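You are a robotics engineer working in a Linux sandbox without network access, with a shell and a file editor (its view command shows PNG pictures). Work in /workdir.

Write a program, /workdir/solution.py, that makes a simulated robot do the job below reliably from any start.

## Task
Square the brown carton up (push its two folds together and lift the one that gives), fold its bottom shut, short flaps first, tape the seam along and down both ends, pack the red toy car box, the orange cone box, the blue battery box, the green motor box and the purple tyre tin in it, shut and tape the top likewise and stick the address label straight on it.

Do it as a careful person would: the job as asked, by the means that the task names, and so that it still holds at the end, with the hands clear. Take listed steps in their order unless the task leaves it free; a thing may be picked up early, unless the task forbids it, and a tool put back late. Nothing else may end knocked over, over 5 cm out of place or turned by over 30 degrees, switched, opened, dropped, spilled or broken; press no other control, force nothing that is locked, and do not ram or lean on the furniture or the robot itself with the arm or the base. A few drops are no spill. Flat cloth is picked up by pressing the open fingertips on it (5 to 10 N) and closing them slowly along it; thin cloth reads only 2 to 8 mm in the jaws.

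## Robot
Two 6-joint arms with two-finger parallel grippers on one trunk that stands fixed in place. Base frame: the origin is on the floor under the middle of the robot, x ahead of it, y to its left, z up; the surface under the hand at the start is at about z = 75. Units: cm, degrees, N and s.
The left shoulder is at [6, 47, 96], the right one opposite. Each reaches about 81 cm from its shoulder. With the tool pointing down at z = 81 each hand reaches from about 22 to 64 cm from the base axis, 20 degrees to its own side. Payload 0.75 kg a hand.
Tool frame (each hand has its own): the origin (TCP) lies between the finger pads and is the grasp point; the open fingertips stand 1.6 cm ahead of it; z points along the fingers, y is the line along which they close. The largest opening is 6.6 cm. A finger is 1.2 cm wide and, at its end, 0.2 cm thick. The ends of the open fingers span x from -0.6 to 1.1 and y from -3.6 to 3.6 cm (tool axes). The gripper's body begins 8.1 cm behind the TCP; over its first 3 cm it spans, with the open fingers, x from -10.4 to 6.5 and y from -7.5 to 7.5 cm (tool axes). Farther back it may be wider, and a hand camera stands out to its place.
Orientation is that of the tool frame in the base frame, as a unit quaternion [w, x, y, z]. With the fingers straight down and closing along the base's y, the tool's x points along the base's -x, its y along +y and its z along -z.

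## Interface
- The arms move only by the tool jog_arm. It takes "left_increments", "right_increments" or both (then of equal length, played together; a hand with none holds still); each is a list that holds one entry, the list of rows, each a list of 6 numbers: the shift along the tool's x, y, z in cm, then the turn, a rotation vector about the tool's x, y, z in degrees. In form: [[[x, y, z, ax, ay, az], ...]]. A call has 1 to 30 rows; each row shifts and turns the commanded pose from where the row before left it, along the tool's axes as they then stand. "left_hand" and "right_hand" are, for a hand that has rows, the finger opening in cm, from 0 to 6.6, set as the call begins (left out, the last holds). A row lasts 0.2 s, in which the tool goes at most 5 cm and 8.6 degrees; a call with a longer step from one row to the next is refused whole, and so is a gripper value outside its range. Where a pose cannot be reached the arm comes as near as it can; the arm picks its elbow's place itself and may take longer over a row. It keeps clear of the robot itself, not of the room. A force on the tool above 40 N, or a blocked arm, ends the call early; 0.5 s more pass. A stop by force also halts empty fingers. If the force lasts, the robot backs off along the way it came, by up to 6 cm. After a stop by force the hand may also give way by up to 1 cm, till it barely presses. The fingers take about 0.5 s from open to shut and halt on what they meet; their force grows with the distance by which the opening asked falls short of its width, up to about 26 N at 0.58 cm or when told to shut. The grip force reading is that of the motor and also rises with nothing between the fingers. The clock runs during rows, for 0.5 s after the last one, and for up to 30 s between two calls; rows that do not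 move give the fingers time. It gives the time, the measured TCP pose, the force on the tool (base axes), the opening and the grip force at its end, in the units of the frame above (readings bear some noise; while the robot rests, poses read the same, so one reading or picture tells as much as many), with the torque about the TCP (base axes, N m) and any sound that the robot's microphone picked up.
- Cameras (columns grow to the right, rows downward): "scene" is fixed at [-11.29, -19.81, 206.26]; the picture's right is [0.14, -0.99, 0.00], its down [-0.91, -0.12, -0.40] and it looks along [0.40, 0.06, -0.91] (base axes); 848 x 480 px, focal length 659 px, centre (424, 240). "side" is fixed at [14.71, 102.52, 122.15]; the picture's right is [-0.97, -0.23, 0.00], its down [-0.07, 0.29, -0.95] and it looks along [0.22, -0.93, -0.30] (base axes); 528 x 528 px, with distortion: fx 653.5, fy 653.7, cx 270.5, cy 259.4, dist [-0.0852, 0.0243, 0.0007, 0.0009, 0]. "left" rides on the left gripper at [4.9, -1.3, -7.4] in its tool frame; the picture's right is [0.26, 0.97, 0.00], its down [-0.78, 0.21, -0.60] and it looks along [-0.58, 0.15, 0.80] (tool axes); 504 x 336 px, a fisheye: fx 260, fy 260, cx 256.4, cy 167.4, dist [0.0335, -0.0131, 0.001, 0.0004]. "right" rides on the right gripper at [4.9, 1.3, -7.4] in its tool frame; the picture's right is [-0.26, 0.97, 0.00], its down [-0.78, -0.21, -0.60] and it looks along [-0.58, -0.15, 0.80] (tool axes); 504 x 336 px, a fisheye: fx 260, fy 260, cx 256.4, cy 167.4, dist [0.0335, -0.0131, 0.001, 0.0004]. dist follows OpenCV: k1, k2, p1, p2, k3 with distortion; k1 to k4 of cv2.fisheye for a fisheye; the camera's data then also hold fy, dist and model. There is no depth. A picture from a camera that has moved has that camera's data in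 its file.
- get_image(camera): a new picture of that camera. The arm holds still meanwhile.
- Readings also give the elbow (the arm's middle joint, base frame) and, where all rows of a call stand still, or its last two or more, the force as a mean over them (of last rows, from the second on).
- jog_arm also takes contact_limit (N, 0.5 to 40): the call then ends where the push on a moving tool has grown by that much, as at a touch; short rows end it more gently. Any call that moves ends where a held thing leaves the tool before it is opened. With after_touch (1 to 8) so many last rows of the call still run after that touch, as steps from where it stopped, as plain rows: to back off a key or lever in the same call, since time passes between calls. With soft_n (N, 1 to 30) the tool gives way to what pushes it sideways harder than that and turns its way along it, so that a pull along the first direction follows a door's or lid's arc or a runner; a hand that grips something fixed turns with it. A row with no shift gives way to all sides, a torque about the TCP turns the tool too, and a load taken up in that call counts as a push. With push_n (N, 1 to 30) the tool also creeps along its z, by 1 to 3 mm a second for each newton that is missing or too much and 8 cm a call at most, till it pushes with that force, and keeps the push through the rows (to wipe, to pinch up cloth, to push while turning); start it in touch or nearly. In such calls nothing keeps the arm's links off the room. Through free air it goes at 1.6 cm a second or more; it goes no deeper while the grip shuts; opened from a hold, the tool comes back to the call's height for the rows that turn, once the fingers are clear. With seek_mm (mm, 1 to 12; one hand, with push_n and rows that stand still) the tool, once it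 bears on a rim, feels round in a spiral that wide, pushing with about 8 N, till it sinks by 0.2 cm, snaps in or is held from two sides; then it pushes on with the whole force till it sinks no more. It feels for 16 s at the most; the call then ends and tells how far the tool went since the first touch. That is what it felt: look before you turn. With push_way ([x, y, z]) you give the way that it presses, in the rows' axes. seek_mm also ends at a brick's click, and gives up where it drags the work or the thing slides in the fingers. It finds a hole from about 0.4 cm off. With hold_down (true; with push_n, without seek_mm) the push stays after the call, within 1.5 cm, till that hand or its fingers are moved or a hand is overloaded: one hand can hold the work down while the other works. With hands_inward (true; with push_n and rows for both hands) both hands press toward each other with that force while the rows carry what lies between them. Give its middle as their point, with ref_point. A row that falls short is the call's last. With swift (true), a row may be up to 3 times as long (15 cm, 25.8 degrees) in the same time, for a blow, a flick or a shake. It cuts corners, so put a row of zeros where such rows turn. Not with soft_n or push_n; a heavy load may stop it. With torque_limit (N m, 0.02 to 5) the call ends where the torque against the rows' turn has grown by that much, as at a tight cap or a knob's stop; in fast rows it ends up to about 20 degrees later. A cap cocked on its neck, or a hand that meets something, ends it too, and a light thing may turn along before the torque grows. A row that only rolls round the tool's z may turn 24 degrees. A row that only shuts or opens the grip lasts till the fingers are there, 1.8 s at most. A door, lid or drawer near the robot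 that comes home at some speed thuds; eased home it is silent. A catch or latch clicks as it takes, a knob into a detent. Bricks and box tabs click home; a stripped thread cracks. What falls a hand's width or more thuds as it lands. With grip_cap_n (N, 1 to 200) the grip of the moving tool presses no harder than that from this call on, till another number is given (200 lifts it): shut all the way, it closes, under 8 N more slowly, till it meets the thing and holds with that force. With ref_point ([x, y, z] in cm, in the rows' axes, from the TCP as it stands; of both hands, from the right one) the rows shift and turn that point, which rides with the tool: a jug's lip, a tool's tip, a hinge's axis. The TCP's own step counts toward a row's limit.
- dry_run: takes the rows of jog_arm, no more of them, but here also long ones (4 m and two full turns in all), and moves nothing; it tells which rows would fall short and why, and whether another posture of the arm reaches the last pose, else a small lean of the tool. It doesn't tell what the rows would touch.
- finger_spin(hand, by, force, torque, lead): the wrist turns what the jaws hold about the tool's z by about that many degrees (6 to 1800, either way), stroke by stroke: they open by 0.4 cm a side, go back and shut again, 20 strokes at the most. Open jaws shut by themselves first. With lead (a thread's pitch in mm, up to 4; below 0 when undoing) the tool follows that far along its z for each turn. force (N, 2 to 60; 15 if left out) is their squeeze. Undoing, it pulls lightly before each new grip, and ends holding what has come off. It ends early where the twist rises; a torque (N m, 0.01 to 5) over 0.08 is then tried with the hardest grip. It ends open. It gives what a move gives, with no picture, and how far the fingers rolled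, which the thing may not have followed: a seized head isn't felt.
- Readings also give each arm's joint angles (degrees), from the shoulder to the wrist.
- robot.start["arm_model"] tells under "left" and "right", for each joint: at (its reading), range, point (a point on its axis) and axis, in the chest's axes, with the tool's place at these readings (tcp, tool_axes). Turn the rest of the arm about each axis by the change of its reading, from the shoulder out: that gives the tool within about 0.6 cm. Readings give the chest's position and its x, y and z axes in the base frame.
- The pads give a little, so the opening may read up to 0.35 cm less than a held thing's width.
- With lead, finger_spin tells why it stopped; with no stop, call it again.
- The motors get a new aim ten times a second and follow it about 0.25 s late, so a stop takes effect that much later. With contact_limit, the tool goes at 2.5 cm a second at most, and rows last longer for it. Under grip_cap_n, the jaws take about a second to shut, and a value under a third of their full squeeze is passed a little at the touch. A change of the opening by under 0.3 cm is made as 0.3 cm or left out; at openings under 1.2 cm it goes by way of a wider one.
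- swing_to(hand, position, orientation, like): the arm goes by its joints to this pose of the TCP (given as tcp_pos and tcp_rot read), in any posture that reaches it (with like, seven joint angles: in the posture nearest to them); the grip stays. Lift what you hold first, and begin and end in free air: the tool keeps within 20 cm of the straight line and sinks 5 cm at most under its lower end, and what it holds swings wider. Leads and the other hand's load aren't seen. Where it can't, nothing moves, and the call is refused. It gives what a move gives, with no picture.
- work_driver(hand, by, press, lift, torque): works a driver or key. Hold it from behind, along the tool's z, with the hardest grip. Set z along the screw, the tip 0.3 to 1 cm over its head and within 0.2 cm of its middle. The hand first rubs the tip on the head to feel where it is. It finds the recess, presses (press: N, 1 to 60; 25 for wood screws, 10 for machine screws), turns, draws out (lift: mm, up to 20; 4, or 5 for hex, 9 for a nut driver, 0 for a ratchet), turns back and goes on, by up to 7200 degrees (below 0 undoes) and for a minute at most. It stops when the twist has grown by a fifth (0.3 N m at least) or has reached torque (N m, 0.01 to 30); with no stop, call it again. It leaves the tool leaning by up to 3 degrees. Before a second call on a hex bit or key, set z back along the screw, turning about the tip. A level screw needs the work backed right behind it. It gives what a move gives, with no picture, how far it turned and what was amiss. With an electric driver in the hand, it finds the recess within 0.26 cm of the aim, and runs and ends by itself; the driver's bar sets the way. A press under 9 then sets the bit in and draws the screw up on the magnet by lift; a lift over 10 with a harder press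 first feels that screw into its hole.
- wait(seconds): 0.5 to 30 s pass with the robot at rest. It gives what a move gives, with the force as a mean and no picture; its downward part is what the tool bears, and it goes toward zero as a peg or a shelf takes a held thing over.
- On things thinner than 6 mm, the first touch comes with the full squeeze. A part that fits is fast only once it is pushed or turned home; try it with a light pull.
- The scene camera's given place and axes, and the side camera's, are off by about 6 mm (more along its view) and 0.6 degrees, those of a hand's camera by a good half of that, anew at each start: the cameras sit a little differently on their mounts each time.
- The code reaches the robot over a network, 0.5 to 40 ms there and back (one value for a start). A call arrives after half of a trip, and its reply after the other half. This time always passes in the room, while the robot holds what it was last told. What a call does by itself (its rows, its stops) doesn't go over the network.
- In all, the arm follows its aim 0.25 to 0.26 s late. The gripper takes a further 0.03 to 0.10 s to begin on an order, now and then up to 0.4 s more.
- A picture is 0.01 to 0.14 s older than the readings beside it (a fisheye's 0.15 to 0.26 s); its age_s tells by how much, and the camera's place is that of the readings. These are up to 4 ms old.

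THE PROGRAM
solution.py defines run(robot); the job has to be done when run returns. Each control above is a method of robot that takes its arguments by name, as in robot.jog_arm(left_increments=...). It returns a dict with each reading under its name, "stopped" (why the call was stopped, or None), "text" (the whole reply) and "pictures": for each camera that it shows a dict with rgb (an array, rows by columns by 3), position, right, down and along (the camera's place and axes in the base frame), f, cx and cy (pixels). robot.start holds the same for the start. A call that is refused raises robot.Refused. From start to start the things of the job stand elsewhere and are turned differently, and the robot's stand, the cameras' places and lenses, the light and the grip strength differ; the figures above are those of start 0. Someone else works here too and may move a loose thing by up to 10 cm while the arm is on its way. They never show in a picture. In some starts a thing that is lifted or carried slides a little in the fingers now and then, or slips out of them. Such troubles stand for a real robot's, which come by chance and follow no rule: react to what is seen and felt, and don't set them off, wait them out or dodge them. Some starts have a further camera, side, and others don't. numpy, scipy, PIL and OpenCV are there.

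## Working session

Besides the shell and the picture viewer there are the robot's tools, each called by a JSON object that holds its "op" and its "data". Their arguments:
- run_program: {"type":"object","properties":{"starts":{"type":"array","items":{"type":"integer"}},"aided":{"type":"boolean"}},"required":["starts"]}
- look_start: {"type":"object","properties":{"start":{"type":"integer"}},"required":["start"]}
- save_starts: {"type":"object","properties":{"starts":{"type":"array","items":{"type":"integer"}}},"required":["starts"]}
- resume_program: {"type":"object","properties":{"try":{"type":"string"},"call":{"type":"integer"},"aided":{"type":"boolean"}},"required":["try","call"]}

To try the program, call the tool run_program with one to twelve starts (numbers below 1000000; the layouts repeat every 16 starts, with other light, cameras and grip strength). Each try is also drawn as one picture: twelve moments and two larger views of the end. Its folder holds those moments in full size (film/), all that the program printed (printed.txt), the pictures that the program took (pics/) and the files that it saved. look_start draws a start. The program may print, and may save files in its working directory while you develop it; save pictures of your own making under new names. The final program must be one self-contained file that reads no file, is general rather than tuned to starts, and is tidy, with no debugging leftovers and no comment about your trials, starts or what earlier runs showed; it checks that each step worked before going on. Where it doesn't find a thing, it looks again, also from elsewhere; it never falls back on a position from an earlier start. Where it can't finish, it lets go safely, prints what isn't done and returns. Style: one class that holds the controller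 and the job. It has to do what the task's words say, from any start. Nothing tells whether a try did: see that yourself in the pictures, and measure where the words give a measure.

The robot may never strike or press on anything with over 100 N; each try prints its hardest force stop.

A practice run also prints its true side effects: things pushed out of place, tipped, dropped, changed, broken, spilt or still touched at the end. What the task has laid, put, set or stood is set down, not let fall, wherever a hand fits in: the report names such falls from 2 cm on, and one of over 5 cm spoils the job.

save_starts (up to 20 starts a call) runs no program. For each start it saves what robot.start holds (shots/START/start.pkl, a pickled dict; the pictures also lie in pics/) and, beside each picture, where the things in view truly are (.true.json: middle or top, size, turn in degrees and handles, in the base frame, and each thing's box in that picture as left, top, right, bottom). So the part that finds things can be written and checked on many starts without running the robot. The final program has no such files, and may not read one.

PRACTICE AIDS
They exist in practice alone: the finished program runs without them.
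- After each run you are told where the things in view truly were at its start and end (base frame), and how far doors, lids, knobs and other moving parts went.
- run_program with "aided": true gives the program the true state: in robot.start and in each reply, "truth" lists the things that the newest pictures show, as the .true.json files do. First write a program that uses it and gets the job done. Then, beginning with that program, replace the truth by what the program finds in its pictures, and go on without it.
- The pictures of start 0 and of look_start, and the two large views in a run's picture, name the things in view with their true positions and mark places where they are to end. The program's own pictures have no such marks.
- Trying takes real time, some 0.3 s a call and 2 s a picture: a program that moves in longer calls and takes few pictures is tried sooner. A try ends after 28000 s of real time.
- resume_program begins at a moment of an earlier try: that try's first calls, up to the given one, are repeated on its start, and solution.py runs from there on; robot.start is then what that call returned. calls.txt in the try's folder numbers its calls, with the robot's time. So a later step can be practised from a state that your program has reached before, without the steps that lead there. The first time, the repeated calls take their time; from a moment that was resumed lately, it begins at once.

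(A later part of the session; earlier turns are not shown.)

```bash
cd /workdir && wc -l p/*.py && cat p/40_tape.py
```

```text
   225 p/00_geo.py
   250 p/10_see.py
   220 p/20_move.py
   110 p/25_cal.py
   162 p/30_square.py
    97 p/33_carry.py
   114 p/35_flaps.py
   254 p/40_tape.py
   113 p/45_pack.py
    81 p/50_label.py
    59 p/90_run.py
    85 p/95_dev.py
    53 p/mock.py
    37 p/mockpatch.py
  1860 total

    # ------------------------------------------------------------ the tape gun

    def on_gun(self, place, angle=0):
        """The right hand's pose on the handle of the gun at this place, with the gun tipped up on its roller."""
        pivot = vec(11.6, GUN_GRASP[1], 0)
        return within(place, pivot + turn(Y, angle) @ (GUN_GRASP - pivot)), turn(Z, place[2]) @ DOWN

    def aloft(self, direction):
        """The right hand's pose beside the carton in which the gun can be turned round, with its head in this direction."""
        return vec(np.clip(self.place['table'][0] + 19, 40, 50), -49, 102), turn(Z, direction) @ DOWN

    def note_gun(self, roller):
        """Takes the gun to be held, swung down between the pads, with its roller at this point of the tool."""
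        axes = DOWN.T @ turn(Y, SWING)
        self.contact['right'] = roller
        self.load['right'] = roller + (np.vstack([block(s.min(0), s.max(0), 3) for s in BULK['tape gun']]) - ROLLER) @ axes.T
        self.weight['right'] = [(roller + axes @ (GUN_MIDDLE - ROLLER), 3.6 * Z)]

    def find_gun(self):
        self.travel(right=self.viewpoint('right', spot(self.place['tape gun'])[0] - 8 * X, pointing(45, 70), 30), right_hand=5)
        require(self.find('tape gun', [self.look('scene'), self.look('right')]), 'the tape gun does not lie where it should')
        return self.place['tape gun']

    def take_gun(self):
        """Grips the handle lightly and lifts it, so that the gun swings down between the pads; then grips hard."""
        self.gun_astray, place = True, self.find_gun()
        if self.gun_home is None:
            self.gun_home = place
        self.travel(right=shifted(self.on_gun(place), 5 * Z))
        self.move(right=self.on_gun(place), step=1.5)
        self.grip('right', 0, rows=7, touching=['right'], grip_cap_n=9)
        require(1.7 < self.opening('right') < 2.9, 'the handle is not between the fingers')
        del self.place['tape gun']
        self.held['right'] = 'tape gun', self.return_gun
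        self.move(right=[pushing(self.on_gun(place, angle), 2 * Z) for angle in range(5, 41, 5)], step=1)
        self.grip('right', 0, touching=['right'], grip_cap_n=200)
        self.note_gun(DOWN.T @ turn(Y, SWING) @ (ROLLER - GUN_GRASP))
        self.move(right=shifted(self.on_gun(place, SWING), 5 * Z), step=1)
        self.say('lifted', self.opening('right'))
        self.travel(right=self.aloft(0))

    def return_gun(self):
        """Sets the gun down where it was taken from, its roller first."""
        self.travel(right=self.aloft(0))
        self.move(right=shifted(self.on_gun(self.gun_home, SWING), 6 * Z))
        self.move(right=self.on_gun(self.gun_home, SWING), step=1)
        self.weight['right'], self.load['right'], self.contact['right'] = [], np.zeros((0, 3)), TIP
        self.move(right=[self.on_gun(self.gun_home, angle) for angle in np.linspace(SWING, 0, 8)], step=1, touching=['right'])
        self.say('laid')
        self.grip('right', 5)
        del self.held['right']
        self.place['tape gun'] = self.gun_home
        self.move(right=shifted(self.on_gun(self.gun_home), 8 * Z), step=2)

    def gun_view(self, name):
        """A picture in which neither the other things of the job count, nor what is grey or was amber all along."""
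        seen = self.look(name)
        others = [within(self.place[thing], np.vstack(self.looks[thing][1])) for thing in self.place.keys() & LOOKS.keys() - {'tape gun'}]
        seen['clear'] *= unhidden(seen, others) * (seen['tint'][1] > 0.17) * (self.no_amber if name == 'scene' else True)
        return seen

    def sight_fallen_gun(self):
        """The gun's place, pitch and roll, wherever and whichever way it lies."""
        self.park()
        views = [self.gun_view('scene')]
        for target in ((30, -50), (35, -20), (40, -72), (58, -45), None):
            if (rough := lie_of_gun(views, vec(42, -40, 0), (28, 45))) is not None:
                break
            require(target, 'the tape gun is not to be seen')
            self.travel(right=self.vantage('right', vec(*target, TABLE), Z, 42), right_hand=6.6)
            views = [self.gun_view('right')]
        self.place['tape gun'] = rough[:3]
        for toward in ((-0.5, -0.5, 1), (0.5, 0.2, 1)):
            self.travel(right=self.vantage('right', gun_solids(rough)[1].mean(0), unit(toward), 38), right_hand=6.6)
            views.append(self.gun_view('right'))
        at = lie_of_gun(views, rough, 10)
        self.say('fallen', rough, at, self.gun_lies(), cams=())
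        self.keep('fallen', rough if at is None else at, [{k: v for k, v in p.items() if k != 'tint'} for p in views], self.gains, dict(self.robot.truth))
        require(at is not None, 'the tape gun does not show clearly')
        return np.r_[at[:2], wrapped(at[2:])]

    def hang_and_lay(self, at):
        """Lifts the gun by its butt till it hangs, and lays it down on its plate."""
        def arc(foot, direction, angles, lean, roll):
            return [(foot + turn(Z, direction) @ turn(Y, angle) @ vec(-28.2, 0, 3.2), pointing(direction, 90 - lean * angle, roll))
                    for angle in angles]

        def ease(plan):
            return min(15, *(leeway('right', pose) for pose in plan[0] + plan[1]))

        middle, axes = gun_pose(at)
        foot = middle + axes @ vec(-16.6, -3, 2.9) - turn(Z, at[2]) @ turn(Y, at[3]) @ vec(-28.2, 0, 2.9)
        rise, fall, place = max(((arc(foot, at[2], np.linspace(at[3], 90, 10), lean, roll + 180 * (axes[2, 2] < 0)),
                                  arc(within(place, (11.6, -3, 0)), place[2], range(90, -1, -10), 0.45, roll), place)
                                 for roll in (0, 180) for lean in (0, 0.45)
                                 for place in self.gun_home + np.outer((0, 30, -30), Z)), key=ease)
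        self.travel(right=shifted(rise[0], 9 * Z), right_hand=5.5)
        self.move(right=rise[0], step=1.5)
        self.grip('right', 0, rows=7, touching=['right'], grip_cap_n=14)
        self.say('butt', self.opening('right'))
        require(1.7 < self.opening('right') < 3.6, 'the handle is not between the fingers')
        self.move(right=[pushing(pose, 3 * Z) for pose in rise + [shifted(rise[-1], 3 * Z)]], step=1.5)
        self.say('hanging', self.opening('right'))
        require(self.opening('right') > 1.7, 'the tape gun has slipped')
        turning = self.route('right', shifted(fall[0], 3 * Z))
        line = np.linspace(self.aim['right'][0], turning[-1][0], len(turning))
        self.move(right=[pushing((point, pose[1]), 3 * Z) for point, pose in zip(line, turning)], step=2)
        self.say('turned', self.opening('right'))
        self.move(right=fall, step=1.5, touching=['right'])
        self.grip('right', 5)
        self.move(right=shifted(fall[-1], 8 * Z), step=2)
        self.place['tape gun'] = place

    def right_gun(self):
        """Sees to it that the gun, which may have fallen, lies on its plate with its handle toward the robot."""
        for _ in range(4):
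            at = self.sight_fallen_gun()
            self.place['tape gun'] = at[:3]
            middle, axes = gun_pose(at)
            if abs(axes[2, 1]) > 0.7:       # on its edge: a stroke up the roll's side tips it over
                stroke = [tip_at(middle + side * axes[:, 2] + up * Z, DOWN) for side, up in ((9, 9), (7.5, -1.5), (0, 5.5), (0, 10))]
                self.travel(right=stroke[0], right_hand=0)
                self.move(right=stroke, step=1)
            elif axes[2, 2] < 0.97 or abs(at[2]) > 60:
                self.hang_and_lay(at)
            else:
                return
        raise RuntimeError('the tape gun does not lie flat')

    def tidy_gun(self):
        """Makes sure that the gun lies where it was taken from."""
        def at_home():
            place = self.find_gun()
            return apart(place, self.gun_home) < 3 and abs(place[2] - self.gun_home[2]) < 15

        if not at_home():
            self.take_gun()
            self.return_gun()
            require(at_home(), 'the tape gun is not back in its place')
        self.gun_astray = False

    # ------------------------------------------------------------ taping

    def rolling(self, along, high, lean, across=0.0):
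        """The right hand's pose with the gun's roller at this point of the carton, and its handle leaning toward the robot."""
        axes = self.body()[1] @ turn(Y, -lean) @ np.column_stack([-Z, X, -Y]) @ turn(Y, -SWING) @ DOWN
        return self.at(along, across, high) - axes @ self.contact['right'], axes

    def hold_down(self, along, across, force):
        """Presses with the left hand on another spot of the upper end."""
        self.move(left=[shifted(self.aim['left'], up * Z) for up in (0, 2)]
                  + [self.holding(along, across, high, push, 33) for high, push in ((2, 0), (0, 0), (0, force))], step=1)

    def roll(self, poses, way, force):
        """Rolls tape on through these poses, pressing along a way of the carton, and takes the gun off."""
        way = self.body()[1] @ way
        push = {'push_n': force, 'push_way': (way @ poses[0][1]).tolist(), 'touching': ['right'], 'step': 0.6}
        self.move(right=poses[0], step=0.7, touching=['right'])
        self.move(right=[poses[0]] * 12, **push)
        self.say('pressed', self.last['right_torque'][1], self.opening('right'))
        for pose in poses[1:]:
            self.move(right=pose, **push)
            self.say('rolled', self.last['right_torque'][1], self.opening('right'))
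        self.aim['right'] = self.pose('right')
        self.rebase('right')
        self.move(right=[shifted(self.aim['right'], up * Z - 3 * way) for up in (0, 2)], step=1)

    def tape_seam(self, aside):
        """Rolls tape over the seam's far part; when that holds the flaps, the left hand makes way for the rest.

        The gun leans so that the push and the roller's drag together do not twist it in the jaws.
        """
        self.move(right=self.rolling(5, TOP + 2, 18, aside))
        self.roll([self.rolling(along, TOP - 0.5, 18, aside) for along in (5, 11.8)], -Z, 3)
        self.hold_down(0, 5, 15)
        self.move(right=self.rolling(7, TOP + 2, 2, aside))
        self.roll([self.rolling(along, TOP - 0.5, 2, aside) for along in (7, -11.6)], -Z, 3)
        self.move(right=[self.rolling(along, TOP + 2.5, 10, -2) for along in (-10, 8)], step=2)
        self.hold_down(1, 0, 21)

    def tape_far_wall(self, aside):
        """Rolls tape down and up the far wall. The hand reaches past it by as much as the gun gives in the jaws."""
        lean = max(range(0, 21, 4), key=lambda lean: min(leeway('right', self.rolling(WALL + 2, 0, lean)), 12))
        self.move(right=[self.rolling(WALL + 2, TOP + 2, 20), self.rolling(WALL + 2, -1.5, lean, aside)], step=1.5)
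        self.roll([self.rolling(WALL - 4.5, high, lean - 12, aside + drift) for high, drift in ((-1.5, 0.3), (-3.3, 0.5), (2.8, 0.9))], -X, 1)

    def tape_near_wall(self, aside):
        """Turns the gun round, and rolls tape down and up the near wall."""
        self.travel(right=self.aloft(-60))
        self.travel(right=self.aloft(130))
        beside = self.rolling(-WALL - 3, TOP + 4, 68, -8)
        self.travel(right=beside)
        self.move(right=[self.rolling(-WALL - 2.5, high, 68, aside) for high in (3, -0.5)], step=1.5)
        self.roll([self.rolling(0.5 - WALL, high, 68, aside + drift) for high, drift in ((-0.5, 0.2), (-2.8, 0.4), (3.3, 1))], X, 1)
        self.move(right=beside)
        self.travel(right=self.aloft(130))

    def tape(self, faces, aside):
        """Tapes these faces while the left hand holds the carton, aiming so far to the left of the seam."""
        if self.upper == SHUT and SEAM not in faces:
            self.travel(left=self.holding(1, 0, 3, dip=33), left_hand=0)
            self.hold_down(1, 0, 21)
        else:
            self.hold_shut()
        self.take_gun()
        self.travel(right=self.aloft(-60))
        self.find('carton', [self.look('scene')], 4)
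        if faces != [NEAR]:
            way_in = [self.rolling(6, TOP + 3.5, 15, across) for across in (-20, -12, 0)]
            self.travel(right=way_in[0])
            self.move(right=way_in)
            if SEAM in faces:
                self.tape_seam(aside)
            if FAR in faces:
                self.tape_far_wall(aside)
            self.move(right=way_in[0], step=2)
        if NEAR in faces:
            self.tape_near_wall(aside)
        self.move(left=[self.holding(1, across, high, dip=33) for across, high in ((0, 0), (3, 4), (6, 9))], step=1)
        self.return_gun()

    def shows_tape(self, seen, middle, out, length):
        """Whether the picture shows tape on both sides of the seam's line, over a length of a face about this point."""
        axes = self.body()[1] @ np.column_stack([np.cross(Y, out), Y, out])
        plane = grid(self.at(*middle), axes, (length / 2, 6.5), 4)
        colours = cv2.blur(sample(seen, plane).astype('float32') * self.gains[seen['name']], (5, 3)) + 2
        redness = np.log(colours[..., 0] / colours[..., 2])
        lanes = np.minimum(redness[18:26].max(0), redness[27:35].max(0)) - np.median(np.r_[redness[:10], redness[-10:]])
        self.say('tape', lanes.min(), np.median(lanes), cams=())
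        self.keep('tape', sample(seen, grid(self.at(*middle), axes, (length / 2 + 3, 9), 8)), lanes)
        return lanes.min() > 0.2

    def bare_faces(self):
        """Looks at the seam and at both end walls; gives those that lack tape."""
        if self.upper != SHUT:
            return [SEAM, NEAR, FAR]
        bare = [] if self.shows_tape(self.look('scene'), (0, 0, 0.7), Z, 19) else [SEAM]
        self.park('left')
        for end in (FAR, NEAR):
            middle = (11.5 * end, 0, -2.3)
            self.travel(right=self.vantage('right', self.at(*middle), self.body()[1] @ unit((end, -0.5, 0.4)), 26))
            if not self.shows_tape(self.look('right'), middle, end * X, 3.5):
                bare.append(end)
        return bare

    def seal(self):
        """Tapes the upper end shut, and goes over what is still bare with another aim."""
        for aside in (0, 0.8, -0.8, None):
            if not (faces := self.bare_faces()):
                return self.tidy_gun()
            require(aside is not None, 'some of the tape is missing')
            self.tape(faces, aside)
            self.find_carton()
```

```bash
cd /workdir && cat p/00_geo.py p/20_move.py
```

```text
"""Squares a flat carton up, folds and tapes its bottom, packs it, shuts and tapes its top and labels it.

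Lengths are in cm and angles in degrees. A pose is a pair of a position and a matrix whose columns are the axes.
"""
import cv2
import numpy as np
from scipy.optimize import least_squares, minimize
from scipy.spatial.transform import Rotation

X, Y, Z = np.eye(3)
SIDE = {'left': 1, 'right': -1}
TABLE = 75.0


def require(condition, complaint):
    if not condition:
        raise RuntimeError(complaint)


# ---------------------------------------------------------------- geometry

def vec(*values):
    return np.array(values, float)


def unit(v):
    return np.asarray(v, float) / np.linalg.norm(v)


def sin(angle):
    return np.sin(np.radians(angle))


def cos(angle):
    return np.cos(np.radians(angle))


def spin(vector):
    """The rotation that a rotation vector stands for."""
    return Rotation.from_rotvec(vector, degrees=True).as_matrix()


def turn(axis, angle):
    return spin(unit(axis) * angle)


def spin_of(axes):
    return Rotation.from_matrix(axes).as_rotvec(degrees=True)


def heading(v):
    return np.degrees(np.arctan2(v[1], v[0]))


def wrapped(angle):
    return (angle + 180) % 360 - 180


def frame(z, y):
    """Axes with this z, and with y as near to the given one as can be."""
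    z = unit(z)
    x = unit(np.cross(y, z))
    return np.column_stack([x, np.cross(z, x), z])


def pointing(azimuth, dip, roll=0):
    """Tool axes that point along an azimuth and dip under the level; at roll 0 the hand's camera is underneath."""
    return turn(Z, azimuth) @ frame([cos(dip), 0, -sin(dip)], Y) @ turn(Z, roll)


DOWN = pointing(0, 90)
WEDGE = pointing(0, 78, 90)


def tip_at(point, axes, across=0.0):
    """The pose that puts the fingertips' middle, or a spot so far along the jaws' line, at the point."""
    return point - axes @ (TIP + across * Y), axes


def shifted(pose, by):
    return pose[0] + by, pose[1]


def pushing(pose, force):
    """The pose together with the force that the hand is to exert there."""
    return pose[0], pose[1], np.asarray(force, float)


def blend(a, b, t):
    force = sum(share * pose[2] for share, pose in ((1 - t, a), (t, b)) if len(pose) > 2) + np.zeros(3)
    return a[0] + (b[0] - a[0]) * t, a[1] @ spin(spin_of(a[1].T @ b[1]) * t), force


def block(low, high, pitch=1.5):
    """Points on the faces of a box."""
    lines = [np.linspace(a, b, int(np.ceil((b - a) / pitch)) + 1) for a, b in zip(low, high)]
    points = np.stack(np.meshgrid(*lines), -1).reshape(-1, 3)
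    return points[(np.isclose(points, low) | np.isclose(points, high)).any(1)]


# ---------------------------------------------------------------- the arms

LIMITS = vec((-175, -104, 8, -175, 4, -175), (175, 70, 178, 175, 126, 175))
FRICTION = vec(0.14, 0.60, 0.43, 0.14, 0.22, 0.18)      # lag of each joint behind its command
FRICTION_PER_LOAD = vec(0, 0.06, 0, 0.1, 0, 0)
SAG_PER_LOAD = vec(0, 0.2, 0.11, 0.48, 0.25, 0)
GIVE = vec(0.3, 0.3, 0.2, 0.8, 0.6, 3.3)                # how far each joint gives way to a torque of 1 N m
TIP = vec(0.25, 0, 1.6)                                 # the middle of the fingertips, in the tool's axes
BODY = [block((-3.3, -7.5, -10), (3.3, 7.5, -7.8)), block((3.5, -2.9, -9), (6.4, 2.9, -6.8)),
        block((-10.8, -2.2, -14), (-6, 2.2, -10)), block((-3, -3, -23), (3, 3, -10))]


def hand_parts(pose, opening):
    """Points on each of the fingers, the gripper's rail, its camera, its motor and the wrist."""
    fingers = [[(0.25 + x * (0.85 + 0.3 * back), y * (opening / 2 + outer * (0.2 + 0.42 * back)), 1.6 - back)
                for back in range(9) for x in (-1, 0, 1) for outer in (0, 1)] for y in (-1, 1)]
    return [part @ pose[1].T + pose[0] for part in fingers + BODY]


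def hand_points(pose, opening=6.6):
    return np.vstack(hand_parts(pose, opening))


def shoulder(hand):
    return vec(6, 47 * SIDE[hand], 96)


def links(hand, q):
    """The tool's pose at these joint angles, and each joint's point and axis."""
    sign, base = -SIDE[hand], shoulder(hand)
    out = vec(cos(sign * q[0]), sin(sign * q[0]), 0)
    across = vec(-out[1], out[0], 0)
    elbow = base + 30.59 * (out * sin(q[1] + 11.2) + Z * cos(q[1] + 11.2))
    fore = out * sin(q[1] + q[2]) + Z * cos(q[1] + q[2])
    wrist = elbow + 30 * fore
    bend = turn(fore, sign * q[3]) @ across
    z = turn(bend, q[4]) @ fore
    pose = wrist + 20 * z, frame(z, turn(z, sign * q[5]) @ bend)
    return (pose, np.array([base, base, elbow, wrist, wrist, wrist]),
            np.array([sign * Z, across, across, sign * fore, bend, sign * z]))


def forward(hand, q):
    return links(hand, q)[0]


def inverse(hand, pose):
    """The joint angles that give this pose, or None where it is too far off."""
    (point, axes), sign = pose[:2], -SIDE[hand]
    z, y = axes[:, 2], axes[:, 1]
    reach = point - 20 * z - shoulder(hand)
    span = np.linalg.norm(reach)
    if not 5 < span < 60.5:
        return None
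    out = unit(reach * (1, 1, 0))
    across = vec(-out[1], out[0], 0)
    upper = np.degrees(np.arctan2(reach @ out, reach[2]) - np.arccos((30.59 ** 2 + span ** 2 - 900) / (61.18 * span)))
    fore = (reach - 30.59 * (out * sin(upper) + Z * cos(upper))) / 30
    under = np.cross(across, fore)
    roll = heading((z @ under, z @ across))
    bend = across * cos(roll) - under * sin(roll)
    return vec(sign * heading(out), upper - 11.2, heading((fore[2], fore @ out)) % 360 - upper + 11.2, sign * roll,
               np.degrees(np.arccos(np.clip(z @ fore, -1, 1))), sign * heading((bend @ y, np.cross(bend, y) @ z)))


def leeway(hand, pose, offset=0):
    """How far the nearest joint is from its limit at this pose; negative where the pose is out of reach."""
    q = inverse(hand, pose)
    return -99.0 if q is None else np.min((q - offset - LIMITS) * ((1,), (-1,)))


def easiest(hand, poses):
    """The first of the poses that is well within the joints' limits, or else the one that is most so."""
    return max(poses, key=lambda pose: min(leeway(hand, pose), 15))


def lead(hand, q, way, forces=()):
    """What the joints' commands must be ahead by, against friction and weight and to exert forces at points of the tool."""
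    (point, axes), points, pins = links(hand, q)

    def torques(where, force):
        return (np.cross(where - points, force / 100) * pins).sum(1)

    load = sum(torques(middle, -9.81 * mass * Z) * (np.arange(6) < count)
               for middle, mass, count in (((points[1] + points[2]) / 2, 0.9, 2), ((points[2] + points[3]) / 2, 0.8, 3),
                                           (point - 10 * axes[:, 2], 0.9, 6)))
    return ((FRICTION + FRICTION_PER_LOAD * np.abs(load)) * way - SAG_PER_LOAD * load
            + GIVE * sum(torques(point + axes @ where, force) for where, force in forces))


# ---------------------------------------------------------------- cameras

def pixel(camera, points):
    """Where points fall in a camera's picture."""
    local = (np.asarray(points, float) - camera['position']) @ camera['axes']
    k = camera.get('dist')
    if camera.get('model') == 'fisheye':
        radius = np.hypot(local[..., 0], local[..., 1]) + 1e-9
        angle = np.arctan2(radius, local[..., 2])
        bent = angle * (1 + k[0] * angle ** 2 + k[1] * angle ** 4 + k[2] * angle ** 6 + k[3] * angle ** 8)
        flat = local[..., :2] * (np.where(angle < 1.4, bent, 9) / radius)[..., None]
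    else:
        flat = local[..., :2] / np.maximum(local[..., 2:], 1)
        if k is not None:
            square = (flat ** 2).sum(-1, keepdims=True)
            flat = flat * (1 + k[0] * square + k[1] * square ** 2)
    return flat * (camera['f'], camera.get('fy', camera['f'])) + (camera['cx'], camera['cy'])


def nudged(camera, error):
    """The camera moved by three lengths and turned by three angles, along and about its own axes."""
    return {**camera, 'position': camera['position'] + camera['axes'] @ error[:3],
            'axes': camera['axes'] @ spin(error[3:])}


def grid(middle, axes, half, scale):
    """Points on a rectangle, scale to a cm: columns run along the first axis, rows along the second."""
    a, b = np.meshgrid(*[np.arange(-round(h * scale), round(h * scale) + 1) / scale for h in half])
    return middle + a[..., None] * axes[:, 0] + b[..., None] * axes[:, 1]


def sample(camera, points, image=None):
    """The picture's colours, or those of an image like it, at a grid of points."""
    at = pixel(camera, points).astype('float32')
    return cv2.remap(camera['rgb'] if image is None else image, at[..., 0], at[..., 1], cv2.INTER_LINEAR)


class Packer:
    """Controls the robot and does the job."""

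    def __init__(self, robot):
        self.robot, self.last = robot, robot.start
        self.offset = {hand: np.zeros(6) for hand in SIDE}       # true joint angles less their readings
        self.camera_error = {name: np.zeros(6) for name in ('scene', *SIDE)}
        self.way = {hand: np.zeros(6) for hand in SIDE}          # the way in which each joint last went
        self.aim, self.sent, self.mount = {}, {}, {}
        self.load = {hand: np.zeros((0, 3)) for hand in SIDE}    # points on what a hand holds, in its axes
        self.weight = {hand: [] for hand in SIDE}                # where and with what force it bears that
        self.contact = dict.fromkeys(SIDE, TIP)                  # where it exerts forces
        self.held = {}                                           # what a hand holds, and how to put it down
        self.place = {'platform': np.zeros(3)}
        self.looks, self.gun_home, self.gun_astray = dict(LOOKS), None, False
        self.attitude = self.upper = self.lower = self.former = self.no_amber = None
        self.gains = {name: np.ones(3) for name in self.camera_error}
        for hand in SIDE:
            point, axes = self.aim[hand] = self.pose(hand)
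            seen = robot.start['pictures'][hand]
            self.mount[hand] = (axes.T @ (seen['position'] - point),
                                axes.T @ np.column_stack([seen['right'], seen['down'], seen['along']]))
            self.rebase(hand)

    # ------------------------------------------------------------ moving

    def reading(self, hand):
        return np.delete(np.array(self.last[hand + '_joint angles'], float), 2)

    def pose(self, hand):
        return forward(hand, self.reading(hand) + self.offset[hand])

    def tip(self, hand, across=0.0):
        """Where the fingertips' middle is, or a spot so far along the jaws' line."""
        point, axes = self.pose(hand)
        return point + axes @ (TIP + across * Y)

    def lag(self, hand):
        """How far the point with which the hand bears on things is from where it was sent."""
        (point, axes), aim = self.pose(hand), self.aim[hand]
        return point - aim[0] + (axes - aim[1]) @ self.contact[hand]

    def opening(self, hand):
        return self.last[hand + '_opening']

    def rebase(self, hand):
        """Takes the hand to be free, so that the next move makes up for what it is off by."""
        q = self.reading(hand)
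        self.sent[hand] = forward(hand, q + lead(hand, q, self.way[hand], self.weight[hand]))

    def plan(self, hand, poses):
        """For each pose the ways in which the joints then strive, and the command that gets the hand there."""
        def joints(pose, force):
            q, forces = inverse(hand, pose) - self.offset[hand], [*self.weight[hand], (self.contact[hand], force)]
            return q, forces, q + lead(hand, q, 0, forces)

        steps, way = [], self.way[hand]
        before = joints(self.aim[hand], blend(self.aim[hand], self.aim[hand], 0)[2])[2]
        for pose in poses:
            require(leeway(hand, pose, self.offset[hand]) >= 1, f'the {hand} hand cannot reach {np.round(pose[0])}')
            q, forces, urge = joints(pose, pose[2])
            require(np.abs(urge - before).max() <= 90, f'the {hand} wrist would have to flip at {np.round(pose[0])}')
            way, before = np.clip(way + (urge - before) / 0.1, -1, 1), urge
            steps.append((pose, way, forward(hand, q + lead(hand, q, way, forces))))
        return steps

    def go(self, left=None, right=None, step=3.0, angle=7.0, touching=(), **options):
        """Moves the hands together along straight lines through their poses; tells whether nothing stopped them.

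        Hands that push, or are touching something, keep their command, and so go on pressing.
        """
        routes = {hand: route if isinstance(route, list) else [route]
                  for hand, route in (('left', left), ('right', right)) if route is not None}
        tracks = {hand: [self.aim[hand]] for hand in routes}
        for index in range(max(map(len, routes.values()))):
            legs = {hand: (tracks[hand][-1], route[min(index, len(route) - 1)]) for hand, route in routes.items()}
            count = 1 + int(max(max(np.linalg.norm(b[0] - a[0]) / step, np.linalg.norm(spin_of(a[1].T @ b[1])) / angle,
                                    np.linalg.norm(blend(a, b, 1)[2] - blend(a, b, 0)[2]) / 3)
                                for a, b in legs.values()) - 1e-6)
            for hand, (a, b) in legs.items():
                tracks[hand] += [blend(a, b, (i + 1) / count) for i in range(count)]
        plans = {hand: self.plan(hand, track[1:]) for hand, track in tracks.items()}
        rows = {hand: [] for hand in plans}
        for steps in zip(*plans.values()):
            legs = {hand: (self.sent[hand], command) for hand, (_, _, command) in zip(plans, steps)}
            count = 1 + int(max(max(np.linalg.norm(b[0] - a[0]) / 4.9, np.linalg.norm(spin_of(a[1].T @ b[1])) / 8.5)
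                                for a, b in legs.values()))
            if len(next(iter(rows.values()))) + count > 30 and not self.send(rows, options):
                return False
            for hand, state in zip(plans, steps):
                poses = [blend(*legs[hand], i / count) for i in range(count + 1)]
                rows[hand] += [np.r_[a[1].T @ (b[0] - a[0]), spin_of(a[1].T @ b[1])].tolist() for a, b in zip(poses, poses[1:])]
                self.aim[hand], self.way[hand], self.sent[hand] = state
        if not self.send(rows, options):
            return False
        for hand in plans:
            if hand not in touching and not self.aim[hand][2].any():
                self.rebase(hand)
        return True

    def send(self, rows, options):
        """Plays the rows and empties them."""
        self.last = self.robot.jog_arm(**{hand + '_increments': [list(rows[hand])] for hand in rows}, **options)
        stopped = self.last['stopped'] or any(np.linalg.norm(self.lag(hand)) > 9 for hand in rows)
        for hand in rows:
            rows[hand].clear()
            if stopped:
                self.aim[hand] = self.pose(hand)
                self.rebase(hand)
        return not stopped

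    def move(self, left=None, right=None, **options):
        """Like go, for moves that nothing should stop."""
        require(self.go(left, right, **options), f'an arm was stopped on its way ({self.last["stopped"]})')

    def grip(self, hand, opening, rows=4, **options):
        self.move(**{hand: [self.aim[hand]] * rows, hand + '_hand': opening}, **options)

    def touch(self, hand, pose, way=-Z, most=3.0, needed=True, firm=0.5):
        """Feels from a pose along a way till the hand is held back; tells how far from the pose that is."""
        for depth in np.arange(0.6, most, 0.4):
            self.move(**{hand: shifted(pose, depth * way)}, step=0.5, touching=[hand])
            behind, force = -self.lag(hand) @ way, -way @ self.last[hand + '_force']
            if behind > firm or behind > 0.15 and force > 20:
                return depth - behind
        require(not needed, f'the {hand} hand feels nothing at {np.round(pose[0])}')
        return most

    def gaps(self, points, ignored=()):
        """For each solid around, how far each point lies outside it in x, y and z."""
        for name in self.place.keys() - set(ignored):
            middle, axes = spot(self.place[name])
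            local = (points - middle) @ axes
            solids = BULK.get(name) or [np.vstack(self.looks[name][1])]
            if name == 'carton' and self.former:
                solids.append(np.vstack(resting(panels(*self.former))))
            for solid in solids:
                yield np.maximum(solid.min(0) - (0, 0, 99) - local, local - solid.max(0))

    def room(self, points, *ignored):
        """The least distance from the points to the things around; negative where they are inside one."""
        return min((np.linalg.norm(np.maximum(gap, 0), axis=1) + np.minimum(gap.max(1), 0)).min()
                   for gap in self.gaps(points, ignored))

    def deficit(self, hand, pose):
        """How much higher the hand and its load would have to be to pass clear over everything."""
        points = np.vstack([hand_points(pose), self.load[hand] @ pose[1].T + pose[0]])
        return 2 + max(np.max(-gap[gap[:, :2].max(1) < 1.5, 2], initial=TABLE - points[:, 2].min())
                       for gap in self.gaps(points))

    def route(self, hand, goal):
        """Poses that take the hand to the goal by its joints, raised where something is in the way."""
        require(leeway(hand, goal) >= 0, f'the {hand} hand cannot reach {np.round(goal[0])}')
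        start = self.aim[hand]
        ends = [shifted(pose, max(0, self.deficit(hand, pose)) * Z) for pose in (start, goal)]
        a, b = [inverse(hand, high if leeway(hand, high) > 0 else low) for high, low in zip(ends, (start, goal))]
        fine = [forward(hand, q) for q in np.linspace(a, b, 40)]
        cost = np.cumsum([0] + [max(np.linalg.norm(v[0] - u[0]) / 4.0, np.linalg.norm(spin_of(u[1].T @ v[1])) / 7.0,
                                    np.abs(b - a).max() / 39 / 10.0) for u, v in zip(fine, fine[1:])])
        share = np.interp(np.linspace(0, cost[-1], int(cost[-1]) + 2), cost, np.linspace(0, 1, 40))
        poses = [forward(hand, a + (b - a) * t) for t in share]
        need = np.maximum([self.deficit(hand, pose) for pose in poses], 0)
        index = np.arange(len(need))
        lift = np.maximum((need - 1.5 * np.abs(index - index[:, None])).max(1), 0)
        return [shifted(pose, up * Z) for pose, up in zip(poses, lift)] + [goal]

    def travel(self, left=None, right=None, **options):
        """Takes hands through free air to poses that can be come down on."""
        goals = {'left': left, 'right': right}
        self.move(**{hand: self.route(hand, goal) for hand, goal in goals.items() if goal is not None},
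                  step=4.5, angle=8.0, **options)

    def park(self, *hands):
        """Draws the hands, or both, back over the robot's own platform, out of the scene camera's view."""
        self.travel(**{hand: (vec(8, 29 * SIDE[hand], 104), pointing(-90 * SIDE[hand], 80)) for hand in hands or SIDE})

    # ------------------------------------------------------------ taking pictures

    def look(self, name):
        """A new picture, with the camera's true place."""
        if name in SIDE:
            self.last = self.robot.wait(seconds=0.5)
        seen = dict(self.robot.get_image(camera=name)['pictures'][name], name=name)
        seen['told'] = np.array(seen['position'], float), np.column_stack([seen['right'], seen['down'], seen['along']])
        seen['tint'] = tint(seen['rgb'], self.gains[name])
        seen['readings'] = {hand: self.reading(hand) for hand in SIDE}
        seen = self.placed(seen, self.offset, self.camera_error)
        parts = []
        for hand in SIDE:
            pose, joints, _ = links(hand, self.reading(hand) + self.offset[hand])
            if name == hand:
                parts += hand_parts(pose, self.opening(hand))[:2]
            elif name == 'scene':
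                ball = drum(4, -3, 3)
                parts += hand_parts(pose, self.opening(hand)) + [np.vstack([joints[i] + ball, joints[i + 1] + ball]) for i in (1, 2)]
        return {**seen, 'clear': unhidden(seen, parts)}

    def placed(self, seen, offset, camera_error):
        """The picture with the place that its camera has, given these errors of the joints and the cameras."""
        name, (point, axes) = seen['name'], seen['told']
        if name in SIDE:
            tool, tool_axes = forward(name, seen['readings'][name] + offset[name])
            point, axes = tool + tool_axes @ self.mount[name][0], tool_axes @ self.mount[name][1]
        return nudged({**seen, 'position': point, 'axes': axes}, camera_error[name])

    def viewpoint(self, hand, target, axes, distance):
        """The pose with these axes in which the hand's camera sees the target beyond the fingers."""
        return target - axes @ (distance * unit([-0.4, 0.1 * SIDE[hand], 0.91]) + self.mount[hand][0]), axes

    def vantage(self, hand, target, toward, distance):
        """A free pose in which the hand's camera sees the target from as near to a direction as can be."""
        poses = [self.viewpoint(hand, target, pointing(azimuth, dip, roll), distance)
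                 for azimuth in range(-180, 180, 15) for dip in (30, 45, 60, 75) for roll in range(-135, 136, 45)]
        for pose in sorted(poses, key=lambda pose: -(pose[0] + pose[1] @ self.mount[hand][0]) @ toward):
            if leeway(hand, pose) > 15 and self.deficit(hand, pose) <= 0:
                return pose
        raise RuntimeError(f'the {hand} hand cannot look at {np.round(target)}')
```

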